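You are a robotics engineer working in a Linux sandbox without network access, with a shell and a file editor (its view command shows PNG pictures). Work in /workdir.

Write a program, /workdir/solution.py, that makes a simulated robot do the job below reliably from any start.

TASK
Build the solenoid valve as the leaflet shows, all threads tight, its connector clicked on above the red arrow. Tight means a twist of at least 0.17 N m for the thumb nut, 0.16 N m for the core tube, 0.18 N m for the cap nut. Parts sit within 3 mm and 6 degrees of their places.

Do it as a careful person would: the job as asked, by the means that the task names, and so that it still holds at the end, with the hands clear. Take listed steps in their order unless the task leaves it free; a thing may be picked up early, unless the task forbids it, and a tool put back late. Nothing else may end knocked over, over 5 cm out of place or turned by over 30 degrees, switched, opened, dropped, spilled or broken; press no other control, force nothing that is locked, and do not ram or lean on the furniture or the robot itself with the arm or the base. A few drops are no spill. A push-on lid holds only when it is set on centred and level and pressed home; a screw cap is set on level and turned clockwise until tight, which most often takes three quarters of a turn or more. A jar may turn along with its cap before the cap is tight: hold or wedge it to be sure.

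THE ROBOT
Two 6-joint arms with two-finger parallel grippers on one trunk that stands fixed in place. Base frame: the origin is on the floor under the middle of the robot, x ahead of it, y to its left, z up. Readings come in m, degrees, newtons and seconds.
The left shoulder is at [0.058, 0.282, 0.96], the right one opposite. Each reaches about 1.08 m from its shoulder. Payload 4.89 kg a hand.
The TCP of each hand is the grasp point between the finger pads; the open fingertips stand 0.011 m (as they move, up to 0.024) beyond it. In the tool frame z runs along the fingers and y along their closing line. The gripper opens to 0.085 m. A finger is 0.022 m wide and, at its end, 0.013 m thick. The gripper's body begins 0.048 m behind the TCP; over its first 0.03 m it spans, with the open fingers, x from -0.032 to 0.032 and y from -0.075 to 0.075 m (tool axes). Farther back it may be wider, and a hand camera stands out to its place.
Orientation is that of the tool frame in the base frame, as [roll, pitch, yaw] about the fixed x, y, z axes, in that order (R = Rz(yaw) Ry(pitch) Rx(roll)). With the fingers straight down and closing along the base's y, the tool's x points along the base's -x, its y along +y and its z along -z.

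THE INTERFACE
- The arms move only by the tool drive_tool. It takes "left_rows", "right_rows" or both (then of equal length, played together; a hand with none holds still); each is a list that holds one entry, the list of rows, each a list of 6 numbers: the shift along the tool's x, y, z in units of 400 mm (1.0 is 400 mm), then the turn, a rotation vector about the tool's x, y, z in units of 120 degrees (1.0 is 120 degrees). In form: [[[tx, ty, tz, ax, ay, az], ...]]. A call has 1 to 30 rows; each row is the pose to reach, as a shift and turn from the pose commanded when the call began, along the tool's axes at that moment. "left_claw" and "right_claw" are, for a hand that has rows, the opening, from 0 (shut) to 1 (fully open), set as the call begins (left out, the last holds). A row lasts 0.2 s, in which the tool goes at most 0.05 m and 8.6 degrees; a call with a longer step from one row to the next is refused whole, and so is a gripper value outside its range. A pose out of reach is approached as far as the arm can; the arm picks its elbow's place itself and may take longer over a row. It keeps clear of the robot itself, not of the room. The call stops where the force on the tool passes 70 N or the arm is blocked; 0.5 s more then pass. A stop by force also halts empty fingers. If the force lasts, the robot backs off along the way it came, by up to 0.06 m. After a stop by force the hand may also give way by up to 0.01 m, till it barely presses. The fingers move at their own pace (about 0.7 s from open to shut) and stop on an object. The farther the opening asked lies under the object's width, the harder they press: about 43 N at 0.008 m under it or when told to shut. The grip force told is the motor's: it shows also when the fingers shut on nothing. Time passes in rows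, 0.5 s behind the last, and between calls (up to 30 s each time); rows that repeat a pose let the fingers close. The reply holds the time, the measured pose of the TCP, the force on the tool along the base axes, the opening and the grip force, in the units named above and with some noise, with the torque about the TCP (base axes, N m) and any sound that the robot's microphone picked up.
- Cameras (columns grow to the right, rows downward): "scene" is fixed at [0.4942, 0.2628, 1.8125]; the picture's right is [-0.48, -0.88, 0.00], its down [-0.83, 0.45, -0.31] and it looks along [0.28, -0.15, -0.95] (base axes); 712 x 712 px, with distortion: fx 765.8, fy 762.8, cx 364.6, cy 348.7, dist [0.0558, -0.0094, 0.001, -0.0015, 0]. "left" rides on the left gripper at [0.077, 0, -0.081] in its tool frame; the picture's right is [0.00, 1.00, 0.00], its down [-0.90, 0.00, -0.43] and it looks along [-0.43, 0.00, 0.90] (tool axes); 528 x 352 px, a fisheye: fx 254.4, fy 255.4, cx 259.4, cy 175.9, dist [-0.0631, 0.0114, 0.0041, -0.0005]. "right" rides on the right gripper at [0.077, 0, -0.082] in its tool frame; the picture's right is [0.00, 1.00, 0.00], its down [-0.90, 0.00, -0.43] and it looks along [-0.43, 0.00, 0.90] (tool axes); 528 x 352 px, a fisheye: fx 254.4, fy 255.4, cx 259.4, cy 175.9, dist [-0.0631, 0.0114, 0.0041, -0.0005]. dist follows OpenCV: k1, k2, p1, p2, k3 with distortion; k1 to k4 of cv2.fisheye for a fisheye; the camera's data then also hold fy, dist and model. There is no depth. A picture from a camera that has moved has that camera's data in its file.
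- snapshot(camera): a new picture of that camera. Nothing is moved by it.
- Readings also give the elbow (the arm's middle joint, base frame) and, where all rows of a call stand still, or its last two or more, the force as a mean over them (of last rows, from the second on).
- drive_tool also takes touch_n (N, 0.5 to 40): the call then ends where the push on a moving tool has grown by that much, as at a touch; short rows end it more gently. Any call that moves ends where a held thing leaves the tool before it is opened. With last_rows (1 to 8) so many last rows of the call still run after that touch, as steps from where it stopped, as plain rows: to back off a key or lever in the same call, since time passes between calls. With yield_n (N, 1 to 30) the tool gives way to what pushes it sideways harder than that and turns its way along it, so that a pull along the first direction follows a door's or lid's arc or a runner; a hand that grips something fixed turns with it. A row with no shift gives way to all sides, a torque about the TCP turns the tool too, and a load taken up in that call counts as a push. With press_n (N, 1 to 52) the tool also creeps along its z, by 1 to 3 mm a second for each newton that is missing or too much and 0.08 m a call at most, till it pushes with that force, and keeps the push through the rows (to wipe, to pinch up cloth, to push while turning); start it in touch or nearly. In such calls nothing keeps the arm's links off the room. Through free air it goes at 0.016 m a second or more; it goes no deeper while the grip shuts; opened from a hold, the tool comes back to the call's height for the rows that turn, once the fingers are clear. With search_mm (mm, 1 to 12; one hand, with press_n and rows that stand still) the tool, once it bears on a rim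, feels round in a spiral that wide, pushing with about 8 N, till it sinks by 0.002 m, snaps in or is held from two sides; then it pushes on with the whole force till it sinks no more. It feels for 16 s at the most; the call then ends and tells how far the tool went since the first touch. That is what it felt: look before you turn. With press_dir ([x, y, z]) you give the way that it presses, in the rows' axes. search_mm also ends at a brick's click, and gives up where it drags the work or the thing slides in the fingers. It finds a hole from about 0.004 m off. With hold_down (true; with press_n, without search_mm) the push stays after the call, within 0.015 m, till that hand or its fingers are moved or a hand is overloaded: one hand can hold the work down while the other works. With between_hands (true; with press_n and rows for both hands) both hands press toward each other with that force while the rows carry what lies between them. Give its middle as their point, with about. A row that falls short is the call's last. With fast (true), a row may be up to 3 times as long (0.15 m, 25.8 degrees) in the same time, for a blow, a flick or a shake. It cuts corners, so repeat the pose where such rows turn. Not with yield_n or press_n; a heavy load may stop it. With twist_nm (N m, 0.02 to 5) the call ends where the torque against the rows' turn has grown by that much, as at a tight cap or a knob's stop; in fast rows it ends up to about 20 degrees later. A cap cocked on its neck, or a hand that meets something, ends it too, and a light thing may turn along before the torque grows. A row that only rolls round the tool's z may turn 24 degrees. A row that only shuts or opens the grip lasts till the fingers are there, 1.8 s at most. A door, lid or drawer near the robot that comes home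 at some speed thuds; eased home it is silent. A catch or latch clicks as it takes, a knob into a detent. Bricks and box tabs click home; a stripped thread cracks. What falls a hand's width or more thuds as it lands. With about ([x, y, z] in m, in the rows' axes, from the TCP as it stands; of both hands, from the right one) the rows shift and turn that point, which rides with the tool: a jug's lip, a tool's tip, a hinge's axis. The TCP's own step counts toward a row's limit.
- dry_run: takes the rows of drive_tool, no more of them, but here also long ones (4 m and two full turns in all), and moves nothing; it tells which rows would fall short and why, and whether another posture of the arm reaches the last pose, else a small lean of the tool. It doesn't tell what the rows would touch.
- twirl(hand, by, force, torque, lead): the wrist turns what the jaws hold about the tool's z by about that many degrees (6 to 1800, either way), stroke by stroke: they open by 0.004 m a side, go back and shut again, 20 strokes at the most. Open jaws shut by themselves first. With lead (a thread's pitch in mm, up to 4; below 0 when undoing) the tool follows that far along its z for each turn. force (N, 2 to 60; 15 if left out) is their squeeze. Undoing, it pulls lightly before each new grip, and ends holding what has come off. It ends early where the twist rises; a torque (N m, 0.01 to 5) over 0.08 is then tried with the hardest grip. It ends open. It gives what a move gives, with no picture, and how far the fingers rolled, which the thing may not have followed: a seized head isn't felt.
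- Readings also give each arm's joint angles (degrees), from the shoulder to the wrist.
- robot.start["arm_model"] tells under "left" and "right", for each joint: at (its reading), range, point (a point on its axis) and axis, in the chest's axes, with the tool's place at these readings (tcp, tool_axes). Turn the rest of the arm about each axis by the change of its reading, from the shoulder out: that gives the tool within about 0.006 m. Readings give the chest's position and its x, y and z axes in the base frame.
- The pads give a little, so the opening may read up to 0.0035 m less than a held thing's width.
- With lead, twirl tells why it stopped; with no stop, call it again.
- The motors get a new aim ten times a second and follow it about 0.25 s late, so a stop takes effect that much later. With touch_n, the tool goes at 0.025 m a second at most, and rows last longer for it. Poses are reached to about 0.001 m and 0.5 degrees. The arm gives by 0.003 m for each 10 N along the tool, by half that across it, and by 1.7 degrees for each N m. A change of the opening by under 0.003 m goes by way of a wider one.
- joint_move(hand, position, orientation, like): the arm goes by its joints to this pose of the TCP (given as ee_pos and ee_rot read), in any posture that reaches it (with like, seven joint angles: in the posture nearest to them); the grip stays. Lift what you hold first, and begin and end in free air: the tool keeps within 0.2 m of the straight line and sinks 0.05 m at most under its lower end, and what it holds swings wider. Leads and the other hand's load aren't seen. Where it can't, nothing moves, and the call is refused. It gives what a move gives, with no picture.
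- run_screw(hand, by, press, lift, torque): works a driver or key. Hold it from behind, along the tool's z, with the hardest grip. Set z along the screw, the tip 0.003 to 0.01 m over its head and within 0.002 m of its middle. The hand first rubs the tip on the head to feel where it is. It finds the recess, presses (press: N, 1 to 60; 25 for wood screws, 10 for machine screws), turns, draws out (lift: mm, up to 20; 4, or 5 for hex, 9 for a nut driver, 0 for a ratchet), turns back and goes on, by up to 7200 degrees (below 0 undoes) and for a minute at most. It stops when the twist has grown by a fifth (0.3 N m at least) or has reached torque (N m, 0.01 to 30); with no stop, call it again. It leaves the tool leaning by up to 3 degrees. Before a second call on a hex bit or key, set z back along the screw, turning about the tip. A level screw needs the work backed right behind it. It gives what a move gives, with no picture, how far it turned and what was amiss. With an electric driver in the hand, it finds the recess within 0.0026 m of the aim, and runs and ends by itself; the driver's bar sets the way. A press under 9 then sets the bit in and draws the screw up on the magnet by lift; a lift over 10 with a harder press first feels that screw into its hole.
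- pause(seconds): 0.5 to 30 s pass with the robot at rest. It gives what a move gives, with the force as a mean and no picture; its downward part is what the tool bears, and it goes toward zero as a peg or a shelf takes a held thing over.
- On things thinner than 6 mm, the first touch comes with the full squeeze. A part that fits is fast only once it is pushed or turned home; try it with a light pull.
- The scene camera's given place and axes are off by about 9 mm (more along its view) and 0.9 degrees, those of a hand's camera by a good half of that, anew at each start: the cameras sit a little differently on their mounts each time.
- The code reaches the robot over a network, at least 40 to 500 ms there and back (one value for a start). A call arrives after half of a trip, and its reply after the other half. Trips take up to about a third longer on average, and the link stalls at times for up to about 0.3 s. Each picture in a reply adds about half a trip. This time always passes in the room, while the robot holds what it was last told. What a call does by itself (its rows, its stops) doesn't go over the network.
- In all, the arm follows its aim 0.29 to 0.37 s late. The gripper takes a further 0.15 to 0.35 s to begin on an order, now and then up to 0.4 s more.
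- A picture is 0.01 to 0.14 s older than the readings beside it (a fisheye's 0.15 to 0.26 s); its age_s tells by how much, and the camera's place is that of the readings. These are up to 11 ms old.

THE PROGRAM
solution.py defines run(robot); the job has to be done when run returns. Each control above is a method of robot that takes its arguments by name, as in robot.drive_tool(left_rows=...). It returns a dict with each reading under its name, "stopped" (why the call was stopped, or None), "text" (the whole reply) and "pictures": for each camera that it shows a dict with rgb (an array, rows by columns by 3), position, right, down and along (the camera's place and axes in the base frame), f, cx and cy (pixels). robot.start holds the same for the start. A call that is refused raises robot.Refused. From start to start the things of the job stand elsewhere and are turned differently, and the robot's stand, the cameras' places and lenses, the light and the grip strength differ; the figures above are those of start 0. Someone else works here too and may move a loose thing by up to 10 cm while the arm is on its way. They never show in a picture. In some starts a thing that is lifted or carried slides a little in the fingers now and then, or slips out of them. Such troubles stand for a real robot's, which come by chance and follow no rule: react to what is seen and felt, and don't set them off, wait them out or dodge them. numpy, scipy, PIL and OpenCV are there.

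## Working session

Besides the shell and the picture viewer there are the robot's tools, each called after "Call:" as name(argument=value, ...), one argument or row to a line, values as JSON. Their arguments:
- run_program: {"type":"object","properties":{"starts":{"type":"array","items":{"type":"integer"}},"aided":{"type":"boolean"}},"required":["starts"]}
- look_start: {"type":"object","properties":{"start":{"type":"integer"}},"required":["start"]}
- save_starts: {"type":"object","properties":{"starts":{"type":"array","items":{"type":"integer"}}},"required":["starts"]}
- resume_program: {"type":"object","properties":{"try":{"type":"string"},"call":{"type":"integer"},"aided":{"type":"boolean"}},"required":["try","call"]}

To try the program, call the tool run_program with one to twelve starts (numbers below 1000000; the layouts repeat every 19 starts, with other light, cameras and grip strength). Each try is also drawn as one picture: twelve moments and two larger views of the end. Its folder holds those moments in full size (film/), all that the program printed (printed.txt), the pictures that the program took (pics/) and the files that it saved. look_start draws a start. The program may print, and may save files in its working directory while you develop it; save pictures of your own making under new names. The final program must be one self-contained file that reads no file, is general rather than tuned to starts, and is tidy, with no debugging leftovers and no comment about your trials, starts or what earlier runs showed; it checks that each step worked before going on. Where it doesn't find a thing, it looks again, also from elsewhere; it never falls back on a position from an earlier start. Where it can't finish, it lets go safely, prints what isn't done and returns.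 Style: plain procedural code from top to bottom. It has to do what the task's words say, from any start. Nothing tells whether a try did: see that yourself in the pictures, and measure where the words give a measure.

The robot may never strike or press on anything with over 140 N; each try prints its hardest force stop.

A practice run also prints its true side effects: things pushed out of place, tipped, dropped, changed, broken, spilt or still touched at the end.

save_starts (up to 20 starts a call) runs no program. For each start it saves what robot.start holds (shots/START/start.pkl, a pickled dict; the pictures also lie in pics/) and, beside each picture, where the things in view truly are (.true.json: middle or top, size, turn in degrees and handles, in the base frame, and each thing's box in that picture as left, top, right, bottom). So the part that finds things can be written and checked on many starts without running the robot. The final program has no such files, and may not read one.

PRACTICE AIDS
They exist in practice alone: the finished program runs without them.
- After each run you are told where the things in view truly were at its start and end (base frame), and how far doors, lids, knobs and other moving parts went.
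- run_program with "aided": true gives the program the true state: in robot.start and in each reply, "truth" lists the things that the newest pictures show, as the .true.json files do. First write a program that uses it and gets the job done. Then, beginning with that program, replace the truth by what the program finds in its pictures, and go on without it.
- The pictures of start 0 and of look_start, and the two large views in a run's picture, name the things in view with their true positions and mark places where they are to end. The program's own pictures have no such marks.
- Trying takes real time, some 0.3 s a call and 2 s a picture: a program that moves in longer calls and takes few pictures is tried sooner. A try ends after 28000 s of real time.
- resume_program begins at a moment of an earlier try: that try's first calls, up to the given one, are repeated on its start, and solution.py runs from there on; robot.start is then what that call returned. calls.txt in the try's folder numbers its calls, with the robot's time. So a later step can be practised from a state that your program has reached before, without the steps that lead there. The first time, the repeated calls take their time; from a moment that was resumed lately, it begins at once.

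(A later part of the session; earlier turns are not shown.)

```bash
cd /workdir; cat src/e_hold.py
```

```text
# ---------------------------------------------------------------- taking and setting down

def grip_prism(part):
    return SHAPES[part.name][GRIPS[part.name][0] if tilt_of(part.pose) < 15 else 0]


def grip_axis(part):
    """Which of its axes, x or y, the fingers close along on a square part."""
    axis = int(part.name in ('valve body', 'bonnet'))
    return axis if abs(part.pose[2, axis]) < 0.2 else 1 - axis


def grip_width(part):
    return 2 * grip_prism(part)[2 + grip_axis(part)]


def grip_yaws(part):
    """The tool's yaws at which the fingers close squarely on a part."""
    axis = part.pose[:3, 2]
    if not is_round(grip_prism(part)):
        across = part.pose[:3, grip_axis(part)]
    elif abs(axis[2]) < 0.97:
        across = np.cross(axis, (0, 0, 1))
    else:
        return np.arange(-220, 221, 10)
    return math.degrees(math.atan2(across[1], across[0])) + np.arange(-450, 451, 180) if abs(across[2]) < 0.2 else []


def grip_at(part, yaw, lean, turn=0):
    """The best stance of this yaw and lean to hold a part, and how good a hold it is. With turn, the part is to be
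    set down with the tool leaning so much more: fingertips that then stand out below it make it fall that far."""
    prism, tip = grip_prism(part), tip_reach(grip_width(part))
    axes = tool_at((0, 0, 0, yaw, lean))[:3, :3]
    corners = np.array([(-11, 0, tip), (11, 0, tip)]) @ axes.T
    points = apply(part.pose, cloud(SHAPES[part.name], 3))
    lowest = points[:, 2].min() + (GRIPS[part.name][1] if tilt_of(part.pose) < 15 else 1.8)
    line = apply(part.pose, np.outer(np.arange(prism[5], prism[6], 0.5), (0, 0, 1)))
    places = np.r_[line.mean(0)[:2], lowest - corners[:, 2].min()] + np.outer(np.arange(-50, 51), heading(yaw))

    def on_pads(points, edge):
        local = (points - places[:, None]) @ axes
        return (abs(local[..., 0]) < 11 + edge) & (local[..., 2] < tip + edge) & (local[..., 2] > tip - 37), local
    touching, local = on_pads(line, -0.5)
    worth = np.minimum(touching.sum(1) / 2, 9) - 0.2 * abs((local[..., 0] * touching).sum(1) / (touching.sum(1) + 1e-6))
    worth -= 0.3 * np.maximum(abs(np.arange(-50, 51) + tip * math.sin(math.radians(lean))) - 12, 0)
    wider = abs((points - line[0]) @ axes[:, 1]) > grip_width(part) / 2 + 1.2
    worth[on_pads(points[wider], 0)[0].any(1)] = -99
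    if turn:
        up = axes @ tool_at((0, 0, 0, yaw, lean + turn))[2, :3]
        worth -= 0.7 * np.maximum((points @ up).min() + 1.8 - ((places[:, None] + corners) @ up).min(1), 0)
    return np.r_[places[worth.argmax()], yaw, lean], worth.max()


def opening_for(part):
    return grip_width(part) + 11


def has_left(view, thing):
    """Whether a view shows bare mat where a thing near it should be."""
    mask = silhouette(view, shape_of(thing), thing.pose) > view.fingers
    return in_sight(view, middle_of(thing))[1] and mask.sum() > 200 and view.mat[mask].mean() > 0.8


def examine(hand, part, stance):
    """Looks closely at a part from over a stance, to make sure of what it is and to learn just how it lies."""
    place, shape = np.r_[middle_of(part)[:2], S.level[hand]], SHAPES[part.name]
    over = stance + (0, 0, max(prism[6] for prism in shape) / 2 + 12, 0, 0)
    above = over + np.r_[77 * heading(stance[3]), 0, 0]
    if stance[4] or room(hand, above + (0, 0, 40, 0, 0), 85, terrain()) < 8:
        above = over + np.r_[-45 * heading(bearing(hand, stance)), 0, 0] + (0, 0, 20, 0, 0)
    views = [view_from(hand, above)]
    travel(hand, over, min(85, opening_for(part) + 25))
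    views.append(look(hand))
    others = [thing for thing in S.things if thing is not part]
    for thing in others if not S.troubles else ():
        if any(has_left(view, thing) for view in views):
            raise Trouble(f'the {thing.name} is not where it was')
    set_aside(views, others)
    score, pose = match(views, part.name, place, rest_poses(part.name)[:None if S.sweeps > 1 else 1], 12)
    rivals = [match(views, name, place, [np.eye(4)], 12)[0]
              for name in could_be(views, place, {step.name for step in STEPS[S.done:]} - {part.name})]
    note('examined', part.name, score, np.array(rivals))
    if score < 0.14 or max(rivals, default=0) > 1.25 * score or has_left(views[1], new_thing(part.name, pose)):
        S.doubted.append((part.name, place))
        raise Trouble(f'the {part.name} is not where it seemed to be')
    part.pose = fit(views, shape, pose, (2, 2, 0, 0, 0, 0 if is_round(shape[0]) and tilt_of(pose) < 5 else 3), (1, 0.7, 0.7))
    note('found', part.name, part.pose[:3, 3], round(yaw_of(part.pose), 1), round(tilt_of(part.pose)))


def take(hand, part, stance):
    """Goes down round a part and grips it."""
    width = grip_width(part)
    travel(hand, stance + (0, 0, 6, 0, 0), opening_for(part))
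    centre(hand, np.zeros(3), stance, 1.0)
    shift(hand, (0, 0, stance[2] - tool(hand)[2, 3]), 5, touch_n=5)
    if tool(hand)[2, 3] > stance[2] + 2.5:
        raise Trouble(f'the fingers met something at the {part.name}')
    set_fingers(hand, width - 9)
    part.in_tool, part.width = inv(tool(hand)) @ part.pose, gap(hand)
    part.in_tool[1, 3] = 0
    note('held', part.name, part.in_tool[:3, 3], gap(hand), S.last[hand + '_finger_force'])
    if not -3.5 < gap(hand) - width < 2.5:
        set_fingers(hand, opening_for(part))
        raise Trouble(f'the {part.name} is not gripped as meant')
    S.held[hand] = part


def let_go(hand):
    """Takes the weight off the fingers and opens them."""
    part, S.held[hand] = S.held[hand], None
    if force(hand)[2] > 3:
        shift(hand, (0, 0, 0.3 * force(hand)[2]))
    part.pose = tool(hand) @ part.in_tool
    set_fingers(hand, part.width + 9)


def free_spots(part, builders):
    """Places with room for a part, the handiest first: near to it, and in good reach of an arm that can build it."""
    free = cv2.distanceTransform(np.uint8(heights([part]) == 0), cv2.DIST_L2, 5)[::10, ::10] * CELL
    spots = GROUND[::10, ::10] + (0, 0, S.table)
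    long, wide = (max(prism[side] for prism in SHAPES[part.name]) for side in (2, 3))
    good = (free > wide + 22) & (spots[..., 0] > 650) & (abs(spots[..., 1]) < 450)
    good[good] = [any(wrist_joints(hand, np.r_[spot + (0, 0, 90), 0, 0], 35) is not None for hand in builders)
                  for spot in spots[good]]
    cost = norm(spots - middle_of(part)) - 6 * np.minimum(free, long + 55) + 3 * np.maximum(720 - spots[..., 0], 0)
    return spots[good][cost[good].argsort()]


def set_down_stances(hand, part, yaw_now, lean, spots, maps):
    """Stances of this lean that bring a held part down on one of the spots, the handiest first."""
    for least in (12, 4):
        for spot in spots[:150:3]:
            for yaw in yaw_now + np.array([0, 30, -30, 60, -60, 90, -90, 130, -130, 180, -180]):
                axes = tool_at((0, 0, 0, yaw, lean))
                points = apply(axes @ part.in_tool, cloud(SHAPES[part.name], 3))
                tips = apply(axes, np.array([(x, 0, tip_reach(part.width)) for x in (-11, 11)]))
                sink = min(points[:, 2].min(), tips[:, 2].min() - 1.5)
                stance = np.r_[spot - np.r_[points.mean(0)[:2], sink], yaw, lean]
                if wrist_joints(hand, stance + (0, 0, 20, 0, 0), 3) is not None and \
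                        room(hand, stance, part.width + 9, maps, part) >= least:
                    yield stance


def landing(name, pose):
    """The pose in which a part comes to rest when it is let go just over the bench."""
    points = cloud(SHAPES[name], 3)
    if tilt_of(pose) < 50:
        level = frame(turn=(0, 0, yaw_of(pose)))
        pose = frame(apply(pose, points).mean(0) - apply(level, points).mean(0)) @ level
    return frame((0, 0, S.table - apply(pose, points)[:, 2].min())) @ pose


def set_down(hand, stance):
    """Carries the held part to a stance and lets it go there, once the bench bears it."""
    part = S.held[hand]
    travel(hand, stance + (0, 0, 10, 0, 0))
    shift(hand, (0, 0, stance[2] - 1 - tool(hand)[2, 3]), 2, touch_n=4)
    check_grip(hand)
    note('set down', part.name, tool(hand)[2, 3] - stance[2])
    let_go(hand)
    part.pose = landing(part.name, part.pose)


def restagings(part, builders, maps):
    """Hands, grips and stances to set down at, that leave a part nearer to upright and in a builder's reach."""
    spots, tilt = free_spots(part, builders), tilt_of(part.pose)
    points = cloud(SHAPES[part.name], 3)
    tipping = math.degrees(math.atan2(points[points[:, 2] < 1, 0].max(), points[:, 2].mean()))
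    goals = [(0, 0)] if tilt < 15 else [(0, 0), (tipping / 3, 2), (tipping * 0.6, 4)] + \
        [(tilt_of(rest), 12) for rest in rest_poses(part.name) if 15 < tilt_of(rest) < tilt - 25]
    offers = []
    for hand in HANDS:
        for yaw in grip_yaws(part)[::1 if tilt < 175 else 2]:
            ahead = math.degrees(math.atan2(part.pose[:3, 2] @ heading(yaw), part.pose[2, 2]))
            for turn, cost in [(sign * (abs(ahead) - goal), cost) for goal, cost in goals
                               for sign in ((1, -1) if tilt > 175 else (np.sign(ahead) * (tilt > 15),))]:
                for lean in range(-66, 40, 6) if turn else (0, -15, -25, -35, -43, -50, -57, 15, 28):
                    if -67 < lean + turn < 40:
                        stance, worth = grip_at(part, yaw, lean, turn)
                        space = worth > 1.5 and room(hand, stance, opening_for(part), maps)
                        if space and wrist_joints(hand, stance + (0, 0, 30, 0, 0)) is not None:
                            ease = 4 * (wrist_joints(hand, stance, 12) is not None) - abs(lean) / 15
                            offers.append((worth + 3 * math.log(space) + ease - cost, hand, stance, lean + turn))
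    for _, hand, stance, lean in sorted(offers, key=lambda offer: -offer[0])[:12]:
        part.in_tool, part.width = inv(tool_at(stance)) @ part.pose, grip_width(part)
        for goal in islice(set_down_stances(hand, part, stance[3], lean, spots, maps), 0, 60, 4):
            yield hand, stance, goal
```

```bash
cd /workdir; cat src/f_build.py
```

```text
# ---------------------------------------------------------------- building

def place_of(step, valve):
    return valve @ frame((step.x, step.y, step.seat))


def work_stance(step, valve, yaw, height):
    """The upright stance with the fingertips at this height over the bench, at a step's place."""
    return np.r_[place_of(step, valve)[:2, 3], valve[2, 3] + height + 24, yaw, 0]


def builders(step, valve, spare=3):
    """The arms that reach a step's place with the fingers straight down."""
    height = max(step.mouth, 60, 136 * (step.mouth > 110 or step.y != 0)) + slack(step.name) + 2 + GRIPS[step.name][1]
    return [hand for hand in HANDS if wrist_joints(hand, work_stance(step, valve, 0, height), spare) is not None]


def bring_valve_in_reach():
    """Drags the valve the least way that brings all its places into the reach of an arm."""
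    for _ in range(4):
        valve, maps = S.valve, terrain([S.valve])
        if all(builders(step, valve.pose) for step in STEPS[S.done:]):
            return
        moves = sorted(((far, way, turn) for far in range(10, 130, 6) for way in range(110, 251, 10)
                        for turn in range(-24, 25, 8)), key=lambda move: move[0] + abs(move[2]) / 2 + 40 * (move[0] > 45))
        grips = [(hand, grip_at(valve, yaw, lean)[0]) for lean in (0, -15, 15, -30, 28)
                 for hand in HANDS for yaw in grip_yaws(valve)]
        grips = [(hand, stance) for hand, stance in grips
                 if wrist_joints(hand, stance + (0, 0, 50, 0, 0), 3) is not None and room(hand, stance, 70, maps)]
        for far, way, turn in moves:
            place = valve.pose[:3, 3]
            change = [frame(place + share * far * heading(way), (0, 0, share * turn)) @ frame(-place)
                      for share in (0.25, 0.5, 0.75, 1)]
            if all(builders(step, change[-1] @ valve.pose, 7) for step in STEPS[S.done:]) and \
                    not any(maps[4][cells(apply(c @ valve.pose, cloud(shape_of(valve), 4)))].any() for c in change):
                drags = [(hand, stance, np.r_[apply(change[-1], stance[:3]), stance[3] + turn, stance[4]])
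                         for hand, stance in grips]
                drags = [drag for drag in drags if room(drag[0], drag[2], 70, maps)]
                if drags:
                    break
        else:
            raise Trouble('no way to bring the valve into reach')
        hand, stance, goal = drags[0]
        note('drag', hand, far, way, turn, stance)
        sight_valve(hand)
        take(hand, valve, stance)
        follow(hand, resampled(np.array([stance_of(hand), goal]), 3, 1.5))
        let_go(hand)
        S.sighted = {}
        sight_valve(hand)
    raise Trouble('the valve does not come into reach')


def plan_build(part, step, hands, at_part, at_valve):
    """A hand, a grip and a yaw at the valve that take an upright part straight to its place; or None."""
    offers, square = [], not is_round(SHAPES[part.name][0])
    for hand in hands if tilt_of(part.pose) < 15 else ():
        valve = S.sighted.get(hand, S.valve.pose)
        facing = bearing(hand, valve[:3, 3]) + 9 * SIDE[hand]
        fits = lru_cache(None)(lambda yaw: room(hand, work_stance(step, valve, yaw, step.stop + GRIPS[part.name][1]),
                                                grip_width(part) + 14, at_valve))
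        grip = grip_at(part, grip_yaws(part)[0], 0)[0]
        for yaw in grip_yaws(part):
            stance = np.r_[grip[:3], yaw, 0]
            space = wrist_joints(hand, stance + (0, 0, 50, 0, 0), 3) is not None and \
                room(hand, stance, opening_for(part), at_part)
            turn = yaw_of(valve) - yaw_of(part.pose)
            ends = yaw + turn + np.arange(-720, 721, 180 if part.name == 'bonnet' else 360) if square else \
                round(facing, -1) + np.arange(-60, 61, 30)
            for end in ends if space else ():
                if abs(end - facing) < 160 and fits(end):
                    effort = abs(yaw - stance_of(hand)[3]) / 150 + abs(end - yaw) / 200 + abs(end - facing) / 300
                    reach = max(apart(stance, S.shoulder[hand]), apart(valve[:3, 3], S.shoulder[hand]))
                    offers.append((math.log(min(space, 12) * min(fits(end), 12)) - effort - reach / 200, hand, stance, end))
    return max(offers, key=lambda offer: offer[0])[1:] if offers else None


def plan_move(part, step, near_hand):
    """The next move with a part: hand, grip, and either the yaw at the valve or a stance to set it down at first."""
    hands, maps = builders(step, S.valve.pose), (terrain([part]), terrain([part, S.valve]))
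    plan = near_hand in hands and plan_build(part, step, [near_hand], *maps) or plan_build(part, step, hands, *maps)
    if plan:
        return *plan, None
    for hand, stance, goal in restagings(part, hands, maps[0]):
        landed = new_thing(part.name, landing(part.name, tool_at(goal) @ part.in_tool))
        if tilt_of(landed.pose) > 15 or plan_build(landed, step, hands, *maps):
            return hand, stance, None, goal
    S.doubted.append((part.name, middle_of(part)))
    raise Trouble(f'no way to take hold of the {part.name}')


def fetch(step):
    """Takes the step's part, first standing it up or moving it nearer if need be. Gives the hand and its yaw to be."""
    parts = [thing for thing in S.things if thing.name == step.name]
    if not parts:
        raise Trouble(f'the {step.name} has not been seen')
    part, examined = sorted(parts, key=lambda p: apart(p.pose[:3, 3], S.valve.pose[:3, 3]))[S.troubles // 2 % len(parts)], None
    for _ in range(10):
        hand, stance, yaw, goal = plan_move(part, step, examined)
        note('plan', part.name, 'build' if goal is None else 'restage', hand, stance, yaw, goal)
        if goal is None:
            sight_valve(hand)
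        if examined != hand:
            examine(hand, part, stance)
            examined = hand
            continue
        take(hand, part, stance)
        if goal is None:
            part.as_gripped = look(hand), part.in_tool
            return hand, yaw
        set_down(hand, goal)
        examined = None
    raise Trouble(f'the {step.name} can not be brought to the valve')


def foot(hand):
    """Where the held part's foot is; its height counts from the bench."""
    return (tool(hand) @ S.held[hand].in_tool)[:3, 3] - (0, 0, S.level[hand])


def check_hold(hand, view):
    """Sees how the part sits in the fingers now. A slide shows against the picture taken when it was gripped."""
    part = S.held[hand]
    shape, (before, in_tool) = SHAPES[part.name], part.as_gripped
    points = cloud(shape, 0.7 + shape[0][2] / 40)
    points = apply(in_tool, points[~hidden(shape, points, apply(inv(before.tool @ in_tool), camera(before)[:3, 3]))])
    uv, shown = in_sight(before, apply(before.tool, points))
    then, slides, alike = sample(before.field, uv[None])[0], np.arange(0, slack(part.name), 0.4), []
    for slid in slides:
        uv, still = in_sight(view, apply(view.tool, points + (0, 0, slid)))
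        a, b = then[shown & still].ravel(), sample(view.field, uv[None])[0][shown & still].ravel()
        alike.append(a @ b / (norm(a) * norm(b) + 1e-6))
    slid = slides[np.argmax(alike)] if max(alike) > alike[0] + 0.08 else 0
    in_tool = frame((0, 0, slid)) @ in_tool
    seen = inv(view.tool) @ fit([view], shape, view.tool @ in_tool, (0.4, 0.4, 1, 0, 0, 0 if is_round(shape[0]) else 3),
                                (2.5, 1.5, 1, 0.7))
    note('hold', part.name, 'slid %.1f alike %.2f %.2f' % (slid, alike[0], max(alike)), 'fit', seen[:3, 3] - in_tool[:3, 3],
         'yaw %.1f' % yaw_of(inv(in_tool) @ seen))
    seen[[0, 2], 3] = in_tool[[0, 2], 3]
    part.in_tool = seen


def check_valve(hand, view):
    """Makes sure that the valve still stands where it was sighted."""
    part, shape = S.held[hand], shape_of(S.valve)
    cover = [(SHAPES[part.name], tool(hand) @ part.in_tool)]
    pose = fit([view], shape, S.sighted[hand], (2, 2, 0, 0, 0, 2), (3, 2, 1, 0.7), cover)
    moved = inv(S.sighted[hand]) @ pose
    note('valve', moved[:2, 3], 'yaw %.2f' % yaw_of(moved), 'sup %.2f' % support([view], shape, pose, cover))
    if support([view], shape, pose, cover) < 0.25 or norm(moved[:2, 3]) > 2.5 or abs(yaw_of(moved)) > 2:
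        raise Trouble('the valve is not where it was')


def aim(hand, place, within):
    """Brings the held part over its place, turned as it has to be."""
    part = S.held[hand]
    for _ in range(0 if is_round(SHAPES[part.name][0]) else 3):
        turn = wrap(yaw_of(place) - yaw_of(tool(hand) @ part.in_tool), 180)
        if abs(turn) > 0.3:
            drive(hand, [frame(turn=(0, 0, -turn * share)) for share in (0.5, 1, 1)])
    centre(hand, part.in_tool[:3, 3], place[:3, 3], within)


def lower(hand, height):
    """Lowers the held part's foot gently to a height; tells whether it touched on the way."""
    touched = shift(hand, (0, 0, height - foot(hand)[2]), 1.3, touch_n=3)
    check_grip(hand)
    return bool(touched)


def feel_in(hand, place):
    """Rubs the held part lightly over ever farther points round its place, giving way where it is pushed aside.
    Tells whether it sank."""
    top = foot(hand)[2]
    for k in range(12):
        way, push = (place[:3, 3] + 0.5 * math.sqrt(k) * heading(137.5 * k) - foot(hand))[:2], force(hand)[:2]
        way = np.r_[way / 4 + push / 6 if norm(push) > 2.2 else way, 0] @ tool(hand)[:3, :3]
        drive(hand, [frame(way * share) for share in (0.33, 0.67, 1, 1)], press_n=3)
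        check_grip(hand)
        if foot(hand)[2] < top - 1.5:
            note('felt in', k, (foot(hand) - place[:3, 3])[:2], foot(hand)[2] - top, force(hand))
            return True
    return False


def insert(hand, step, place):
    """Lowers the held part into its place, feeling for the way in where it meets a rim."""
    part, near = S.held[hand], min(2.5, (step.mouth - step.stop) / 2)
    for _ in range(3):
        view = look(hand)
        check_hold(hand, view)
        check_valve(hand, view)
        aim(hand, place, 1.0)
        if not lower(hand, step.mouth + 3):
            aim(hand, place, 0.4)
        off = foot(hand) - place[:3, 3]
        for _ in range(8):
            touched = lower(hand, step.stop - 4)
            note('down', part.name, 'aimed', off[:2], 'at', (foot(hand) - place[:3, 3])[:2], 'over stop %.1f' % (foot(hand)[2] - step.stop), force(hand), touched)
            if not touched:
                raise Trouble(f'nothing bears the {part.name}')
            if clicks_on(hand, step) if step.y else foot(hand)[2] < step.stop + near:
                return
            if not feel_in(hand, place):
                break
        shift(hand, (0, 0, step.mouth + slack(part.name) - foot(hand)[2]), 3)
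    raise Trouble(f'the {part.name} does not go in')


def tighten(hand, step):
    """Twists a part by its widest rim with the hardest grip; tells whether it stood the twist that it needs."""
    valve, width = S.sighted[hand], 2 * max(prism[2] for prism in SHAPES[step.name])
    facing = bearing(hand, valve[:3, 3]) + 9 * SIDE[hand]
    stance = work_stance(step, valve, facing + wrap(yaw_of(valve) + 15 - facing, 180), step.rim + tip_reach(width) - 24)
    for twist in (TIGHT, TIGHT, step.twist + 0.04, step.twist + 0.02, step.twist):
        follow(hand, resampled(np.array([stance_of(hand), np.r_[stance[:2], tool(hand)[2, 3], stance[3:]]]), 5, 7), width + 9)
        centre(hand, np.zeros(3), stance, 0.6)
        shift(hand, (0, 0, stance[2] - tool(hand)[2, 3]), 3, touch_n=5)
        set_fingers(hand, 0)
        gripped, before = abs(gap(hand) - width) < 3, stance_of(hand)[3]
        stopped = gripped and drive(hand, [frame(turn=(0, 0, angle + 1)) for angle in range(30)], twist_nm=twist)
        note('tighten', step.name, twist, 'went %.1f' % (before - stance_of(hand)[3]), gap(hand), S.last[hand + '_finger_force'], force(hand), stopped)
        set_fingers(hand, width + 9)
        if stopped and 'torque grew' in stopped:
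            return True
    return False


def screw(hand, step):
    """Runs the part down its thread and tightens it."""
    valve, turns = S.sighted[hand], (step.stop - step.seat) / PITCH
    goal = work_stance(step, valve, bearing(hand, valve[:3, 3]) + 9 * SIDE[hand], step.tips)
    if apart(tool(hand)[:3, 3], goal) > 3:
        travel(hand, goal, grip_width(new_thing(step.name, np.eye(4))) + 9)
    for turn in range(1, round(turns) + 4):
        if tilt_of(tool(hand)) < 179.1:
            follow(hand, [stance_of(hand) * (1, 1, 1, 1, 0)] * 2)
        if abs(goal[2] - tool(hand)[2, 3]) > 0.9:
            shift(hand, (0, 0, goal[2] - tool(hand)[2, 3]), 4, touch_n=6)
        centre(hand, np.zeros(3), goal, 0.6)
        S.last = S.robot.twirl(hand=hand, by=360, lead=PITCH, torque=TIGHT)
        stopped = S.last['stopped'] or ''
        if stopped or turn > turns:
            note('screwed', step.name, turn, S.last.get('fingers rolled'), stopped)
        if 'torque asked for' in stopped or (stopped or turn > turns) and tighten(hand, step):
            return
    raise Trouble(f'the {step.name} does not get tight')


def clicks_on(hand, step):
    """Presses the held connector, and tells whether it went home."""
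    for push in (14, 19) if foot(hand)[2] < step.mouth + 2 else ():
        drive(hand, [np.eye(4)] * 8, press_n=push)
        note('pressed', push, foot(hand)[2] - step.seat, force(hand), [l for l in S.last['text'].split('\n') if 'heard' in l])
        check_grip(hand)
        if 'snap' in S.last['text'] or 'click' in S.last['text']:
            return True
    return False


def built(steps):
    """What these steps add to the valve body's shape."""
    return tuple((x + step.x, y + step.y, hx, hy, corner, z0 + step.seat, z1 + step.seat, sign) for step in steps
                 for x, y, hx, hy, corner, z0, z1, sign in SHAPES[step.name] if sign > 0 or z1 > 25)


def inspect(hand, step):
    """Looks at a step's part on the valve. Gives its pose against its place, and how well the pictures bear it out."""
    valve = sight_valve(hand)
    shape, place = SHAPES[step.name], place_of(step, valve)
    cover = [(SHAPES['valve body'] + built(other for other in STEPS[:S.done] if other is not step), valve)]
    facing = bearing(hand, place[:3, 3]) + 9 * SIDE[hand]
    yaws = facing + np.array([45, -45]) * np.sign(stance_of(hand)[3] - facing + 1e-6)
    views = [view_from(hand, work_stance(step, valve, yaw, step.stop + 20) + np.r_[25 * heading(yaw), 0, 0]) for yaw in yaws]
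    give = (1, 1, 0.3, 0.5, 0.5, 0 if is_round(shape[0]) else 4)
    tries = [fit(views, shape, frame((0, 0, high)) @ place, give, (2, 1.5, 1, 0.7), cover) for high in (0, 4, 8, 13, 18)]
    scores = [support(views, shape, pose, cover) for pose in tries]
    best = int(np.argmax(np.array(scores) - (0, 0.1, 0.1, 0.1, 0.1)))
    off = inv(place) @ tries[best]
    note('inspected', step.name, off[:3, 3], 'tilt %.1f yaw %.1f' % (tilt_of(off), yaw_of(off)), np.array(scores))
    return off, scores[best]


def is_there(hand, step):
    """Whether a part that has gone from the bench sits at its place already."""
    on_bench, to_build = ([thing.name for thing in things].count(step.name) for things in (S.things, STEPS[S.done:]))
    if not S.troubles or on_bench == to_build:
        return False
    S.valve.extra = built(STEPS[:S.done + 1])
    return inspect(hand, step)[1] > (0.25 if S.placed else 0.45)


def build(step):
    """Does one step of the leaflet, and sees that it worked."""
    bring_valve_in_reach()
    hand = min(builders(step, S.valve.pose), key=lambda h: apart(S.shoulder[h], S.valve.pose[:3, 3]) - 200 * (h in S.sighted))
    if not is_there(hand, step):
        S.valve.extra, S.placed = built(STEPS[:S.done]), False
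        turned = yaw_of(inspect(hand, STEPS[9])[0]) if step.name == 'connector' else DRAG * (step.name == 'coil')
        hand, yaw = fetch(step)
        travel(hand, work_stance(step, S.sighted[hand], yaw, step.mouth + 10 + GRIPS[step.name][1]))
        insert(hand, step, place_of(step, S.sighted[hand] @ frame(turn=(0, 0, turned))))
        S.things = [thing for thing in S.things if thing is not S.held[hand]]
        S.valve.extra, S.placed = built(STEPS[:S.done + 1]), True
        let_go(hand)
    if step.twist:
        screw(hand, step)
    off, score = inspect(hand, step)
    if score < 0.2 or off[2, 3] > 3.5:
        raise Trouble(f'the {step.name} does not sit in its place')
    S.done, S.placed = S.done + 1, False


def make_safe():
    """Sets down what a hand still holds, and takes both hands up."""
    for hand in HANDS:
        part = S.held[hand]
        try:
            if part and gap(hand) < part.width - 3:
                S.held[hand] = None
            elif part and part is not S.valve:
                shift(hand, (0, 0, 12), 4)
                stance = stance_of(hand)
                goal = next(set_down_stances(hand, part, *stance[3:], free_spots(part, [hand]), terrain([part])), None)
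                if goal is not None:
                    set_down(hand, goal)
        except Trouble as trouble:
            print('While setting down:', trouble)
        if S.held[hand]:
            let_go(hand)
        if tool(hand)[2, 3] < S.table + 170:
            shift(hand, (0, 0, min(70, S.table + 175 - tool(hand)[2, 3])), 15)


def begin(robot):
    chest = np.array(robot.start['chest position'])
    vars(S).update(robot=robot, last=robot.start, table=740, wall=-900, done=0, troubles=0, sweeps=0, things=[], doubted=[],
                   sighted={}, level={}, calibrated=False, placed=False,
                   valve=new_thing('valve body', None), held=dict.fromkeys(HANDS), mount={h: np.eye(4) for h in HANDS},
                   shoulder={h: 1000 * (chest + robot.start['arm_model'][h]['point'][0]) for h in HANDS},
                   clutter=np.float32(np.clip(1.9 * (GROUND[..., 0] - 900), 80, 280)))


def run(robot):
    begin(robot)
    while S.done < len(STEPS) and S.troubles < 4 and S.last['t'] < 3000:
        try:
            if S.troubles or not S.sweeps:
                survey()
            build(STEPS[S.done])
            S.troubles = 0
        except (Trouble, robot.Refused) as trouble:
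            note('TROUBLE', STEPS[S.done].name, trouble)
            S.troubles += 1
            make_safe()
    try:
        for hand in HANDS:
            travel(hand, parking(hand))
    except (Trouble, robot.Refused) as trouble:
        print('While parking:', trouble)
    print('Not done: ' + ', '.join(step.name for step in STEPS[S.done:]) if STEPS[S.done:] else 'The valve is built.')
```

```bash
cd /workdir; cat dev/peek2.py dev/rec.py dev/surv.py dev/notes.sh dev/lg.sh dev/mk.sh dev/ed.py; cat dev/tools.py; ls runs | tail -30; df -h /workdir | tail -1
```

```text
"""peek2.py run:name:n,n ...: crops round the true place of a part"""
import sys; sys.path.insert(0,'/workdir/dev')
from surv import *
import functools
SN=functools.lru_cache(None)(snaps)
def mounts(run):
    import re
    for n,t in notes(run,'calibrated'):
        m=re.findall(r'\[([^\]]*)\]',t); S.mount[t.split()[1]]=frame([float(x) for x in m[1].split()])
def crop(run,name,k,half=28,n=250):
    P=SN(run); p=P[k]; v=view(p); mounts(run)
    ts=[t for t in p['truth'] if nm(t)==name]
    if not ts: return np.zeros((n,n,3),np.uint8)
    t=min(ts,key=lambda t:apart(np.array(t['centre'])*1000,v.tool[:3,3]))
    return draw(v,None,frame(np.array(t['centre'])*1000),(0,0,0),half,n,text='%s %d t%.0f'%(run[-2:],k,t['tilt']))
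if __name__=='__main__':
    ims=[]
    for a in sys.argv[1:]:
        run,name,ns=a.split(':'); ims+=[crop(run,name,int(k)) for k in ns.split(',')]
    sheet(ims,min(6,len(ims)))


# ---- development recorder
import pickle as _pickle, time as _time, traceback as _tb
np.set_printoptions(precision=2, suppress=True, linewidth=200)
OUT = None
class Spy:
    def __init__(self, robot, live=True):
        self.r = robot; self.start = robot.start; self.Refused = robot.Refused; self.n = 0; self.truth = robot.start.get('truth'); self.live = live
        self.cpu = _time.process_time(); self.log = open('log.txt' if live else '/workdir/tmp/replay.txt', 'w', buffering=1)
        self.keep('start', {}, robot.start)
    def keep(self, name, kw, r):
        if self.live:
            r = dict(r)
            r['pictures'] = {c: dict(p, rgb=cv2.imencode('.png', p['rgb'])[1]) for c, p in (r.get('pictures') or {}).items()}
            with open('calls%02d.pkl' % (self.n // 300), 'ab') as f: _pickle.dump((name, kw, r), f)
    def __getattr__(self, name):
        def call(**kw):
            self.n += 1
            if self.n > 3000 or S.last['t'] > 5200: raise SystemExit('budget')
            cpu = _time.process_time() - self.cpu
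            kw = PROVOKE(self, name, kw)
            try:
                r = getattr(self.r, name)(**kw)
            except self.Refused as e:
                self.keep(name, kw, {'refused': str(e)}); print(self.n, name, 'REFUSED', e, file=self.log)
                raise
            self.keep(name, kw, r)
            self.cpu = _time.process_time()
            if name == 'snapshot':
                self.truth = r.get('truth')
                print(self.n, S.last['t'], 'snap', kw['camera'][0], 'cpu %.1f' % cpu if cpu > 1 else '', file=self.log)
            else:
                hs = [h for h in HANDS if h + '_rows' in kw or kw.get('hand') == h] or HANDS
                for h in hs:
                    extra = [l for l in r['text'].split('\n') if not l.startswith(('t:', 'left_', 'right_', 'chest', 'left joints', 'right joints'))]
                    rows = kw.get(h + '_rows')
                    print(self.n, r['t'], name[:5], h[0], {k: (round(v, 3) if isinstance(v, float) else v) for k, v in kw.items() if 'rows' not in k and k != 'hand'} or '', '' if rows is None else '%d %s' % (len(rows[0]), np.round(np.array(rows[0][-1]) * ([400] * 3 + [120] * 3), 1)),
                          '->', np.round(np.array(r[h + '_ee_pos']) * 1000, 1), r[h + '_ee_rot'], 'F', r.get(h + '_mean force') or r[h + '_contact_force'], 'T', r[h + '_wrist_torque'], 'g', round(r[h + '_finger_gap'] * 1000, 1), r[h + '_finger_force'], ' | '.join(extra), 'cpu %.1f' % cpu if cpu > 1 else '', file=self.log)
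            return r
        return call
def PROVOKE(spy, name, kw): return kw
def _true(name, place):
    name = {'bonnet': 'valve bonnet', 'coil': 'valve coil'}.get(name, name)
    out = []
    for t in S.robot.truth or ():
        if t['name'] == name:
            off = {'connector': 5.5, 'valve coil': 13.5}.get(name, 0)
            p = apply(frame(np.r_[np.array(t['centre'][:2]) * 1000, t['foot_top_z'][0] * 1000], (0, 0, t['yaw'])), np.array([0, off, 0.]))
            out.append((apart(p, place), '<true %s yaw %.0f tilt %.0f>' % (np.round(p, 0), t['yaw'], t['tilt'])))
    return min(out)[1] if out else ''
def note(*a):
    extra = ''
    if a[0] in ('seen', 'found'): extra = _true(a[1], a[3 if a[0] == 'seen' else 2])
    elif a[0] in ('calibrated', 'sighted'): extra = _true('valve body', a[2])
    elif a[0] in ('inspected', 'hold'): extra = _true(a[1], place_of(STEPS[S.done], S.valve.pose)[:3, 3])
    text = ' '.join(str(round(float(x), 2)) if isinstance(x, (float, np.floating)) else str(x) for x in a)
    print('# [%d %.0fs]' % (S.robot.n, S.last['t']), text, extra, file=S.robot.log)
    if OUT: OUT(a, text + ' ' + extra)
_run = run
def run(robot):
    try:
        _run(Spy(robot))
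    except BaseException:
        _tb.print_exc(file=S.robot.log); print(_tb.format_exc()[-700:])
    print('# rss', __import__('resource').getrusage(0).ru_maxrss // 1024, 'cpu %.0f' % _time.process_time(), file=S.robot.log)
"""Pulls the sweeps out of recorded tries."""
import sys; sys.path.insert(0,'/workdir/dev')
from tools import *
import replay, re
def note(*a): pass
def snaps(run):
    R = replay.records(run); out = {}; last = R[0][2]
    for i, (n, k, r) in enumerate(R):
        if n == 'snapshot':
            h = k['camera']; S.last = last
            out[i] = dict(r['pictures'][h], cam=h, tool=tool(h), gap=gap(h), truth=r.get('truth'), n=i)
        elif 't' in r: last = r
    return out
def view(p):
    p = dict(p); p['rgb'] = cv2.imdecode(p['rgb'], 1); return V(p)
def notes(run, word):
    return [(int(m.group(1)), m.group(2)) for m in (re.match(r'# \[(\d+) \d+s\] (.*)', l) for l in open('/workdir/runs/%s/log.txt' % run)) if m and m.group(2).startswith(word)]
def bird(views):
    ground = np.float32(GROUND + (0, 0, S.table)); tot = np.zeros(GROUND.shape[:2] + (3,)); w = 1e-6
    for v in views:
        uv, ok = in_sight(v, ground); ray = camera(v)[:3, 3] - ground; k = ok * (ray[..., 2] / norm(ray)) ** 12
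        tot += sample(v.rgb, uv) * k[..., None]; w = w + k
    return np.uint8(tot / w[..., None])[..., ::-1]
#!/bin/bash
# notes.sh run [pattern to keep] [width]
grep '^#' runs/$1/log.txt | sed 's/np.float64(\([^)]*\))/\1/g; s/  */ /g; s/^# //; s/\[ /[/g; s/ \]/]/g' | grep -E "${2:-.}" | cut -c1-${3:-170}
#!/bin/bash
# lg.sh run from to
awk -v a=$2 -v b=$3 '{if ($1!="#") n=$1; if (n>=a && n<=b) print}' runs/$1/log.txt | sed "s/stopped: the force on the tool changed by as much as wa.*/TOUCH/; s/'left_claw'/c/; s/'right_claw'/c/; s/  */ /g; s/ T \[[^]]*\]//; s/drive //" | cut -c1-${4:-200}
#!/bin/bash
cd /workdir; cat src/*.py dev/rec.py "$@" > solution.py; python3 -m py_compile solution.py && wc -l solution.py; rm -rf __pycache__
def sub(f, a, b, n=1):
    f = f if '/' in f else __import__('glob').glob('/workdir/src/%s*' % f)[0]
    s = open(f).read(); assert s.count(a) >= 1, (f, a)
    assert n == 0 or s.count(a) == 1, ('ambiguous', a)
    open(f, 'w').write(s.replace(a, b))
def fn(f, name, text):
    """Replaces a whole top-level function."""
    import re
    f = __import__('glob').glob('/workdir/src/%s*' % f)[0]
    s = open(f).read(); m = re.search(r'^def %s\(.*?(?=^\S|\Z)' % name, s[s.index('def %s(' % name):].replace('def', 'def', 1), re.S | re.M) 
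    i = s.index('\ndef %s(' % name) + 1
    m = re.search(r'\n\n\n(?=\S)', s[i:]); j = i + m.start() if m else len(s.rstrip('\n'))
    new = text.strip('\n')
    open(f, 'w').write(s[:i] + new + s[j:] if new else s[:i].rstrip('\n') + s[j:])
import sys, glob, json, os, pickle, time
sys.path.insert(0, '/workdir/dev')
from load import *
def source(*names):
    return ''.join(open(f).read() for f in sorted(glob.glob('/workdir/src/*.py')) if not names or os.path.basename(f)[0] in names)
exec(compile(source(), 'sol', 'exec'), globals())
np.set_printoptions(precision=2, suppress=True, linewidth=200)
NOM = np.eye(4); NOM[:3, :3] = np.array([[0, 1, 0], [-.9022, 0, -.4313], [-.4313, 0, .9022]]).T; NOM[:3, 3] = [77.2, 0, -81.5]
S.mount = {h: np.eye(4) for h in HANDS}; S.table = 740; S.wall = -600
def V(pic):
    tool = pic.get('tool')
    if tool is None:
        G = np.eye(4); G[:3, :3] = np.array([pic['right'], pic['down'], pic['along']]).T; G[:3, 3] = np.array(pic['position']) * 1000; tool = G @ inv(NOM)
    v = make_view(pic['cam'], pic, tool, pic.get('gap', 85))
    v.pic = pic
    return v
def draw(v, shape, pose, centre=(0, 0, 0), half=30, n=300, cover=(), text=None):
    T = inv(camera(v)); c = apply(T @ pose, np.array(centre, float)); d = c / norm(c)
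    r = np.cross([0, 1, 0], d); r /= norm(r); dn = np.cross(d, r); r, dn = -r, -dn
    g = np.linspace(-half, half, n)
    im = sample(v.rgb, pixels(v, c + g[None, :, None] * r + g[:, None, None] * dn), cv2.INTER_CUBIC).clip(0, 255)
    im = (255 * (im / 255) ** 0.7).astype(np.uint8)[..., ::-1].copy()
    if shape:
        Q = apply(T, model_edges(v, shape, pose, 1.8, cover)[0])
        Q = Q * (norm(c) / (Q @ d))[:, None] - c
        for a, b in zip(Q @ r, Q @ dn): cv2.circle(im, (int(((a + half) / 2 / half * (n - 1)) * 16), int(((b + half) / 2 / half * (n - 1)) * 16)), 12, (0, 0, 255), -1, cv2.LINE_AA, 4)
    if text: cv2.putText(im, text, (2, 12), 0, 0.42, (0, 255, 255), 1, cv2.LINE_AA)
    return im
def sheet(ims, cols, path='/workdir/tmp/a.png'):
    ims = list(ims)
    while len(ims) % cols: ims.append(ims[0] * 0)
    cv2.imwrite(path, np.vstack([np.hstack(ims[i:i + cols]) for i in range(0, len(ims), cols)]))
def views_of(run):
    out = []
    with open(glob.glob('/workdir/runs/%s*/views.pkl' % run)[0], 'rb') as f:
        while True:
            try: p = pickle.load(f)
            except EOFError: return out
            p['rgb'] = cv2.imdecode(p['rgb'], 1); out.append(p)
def nm(t): return t['name'].replace('valve bonnet', 'bonnet').replace('valve coil', 'coil')
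def truth_pose(t):
    a = t['yaw']; off = {'connector': 5.5, 'valve coil': 13.5}.get(t['name'], 0)
    return frame(np.r_[np.array(t['centre'][:2]) * 1000, 740], (0, 0, a)) @ frame((0, off, 0))
014_start0
014_start13
014_start16
014_start2
015_start0
015_start13
015_start16
015_start2
016_start20
016_start21
016_start22
016_start24
016_start27
016_start29
016_start30
016_start31
016_start32
016_start34
016_start35
016_start36
017_start20
018_start20
018_start29
018_start30
018_start35
018_start36
018_start38
018_start42
018_start44
018_start45
/dev/vda        252G  2.5G   79G   4% /
```

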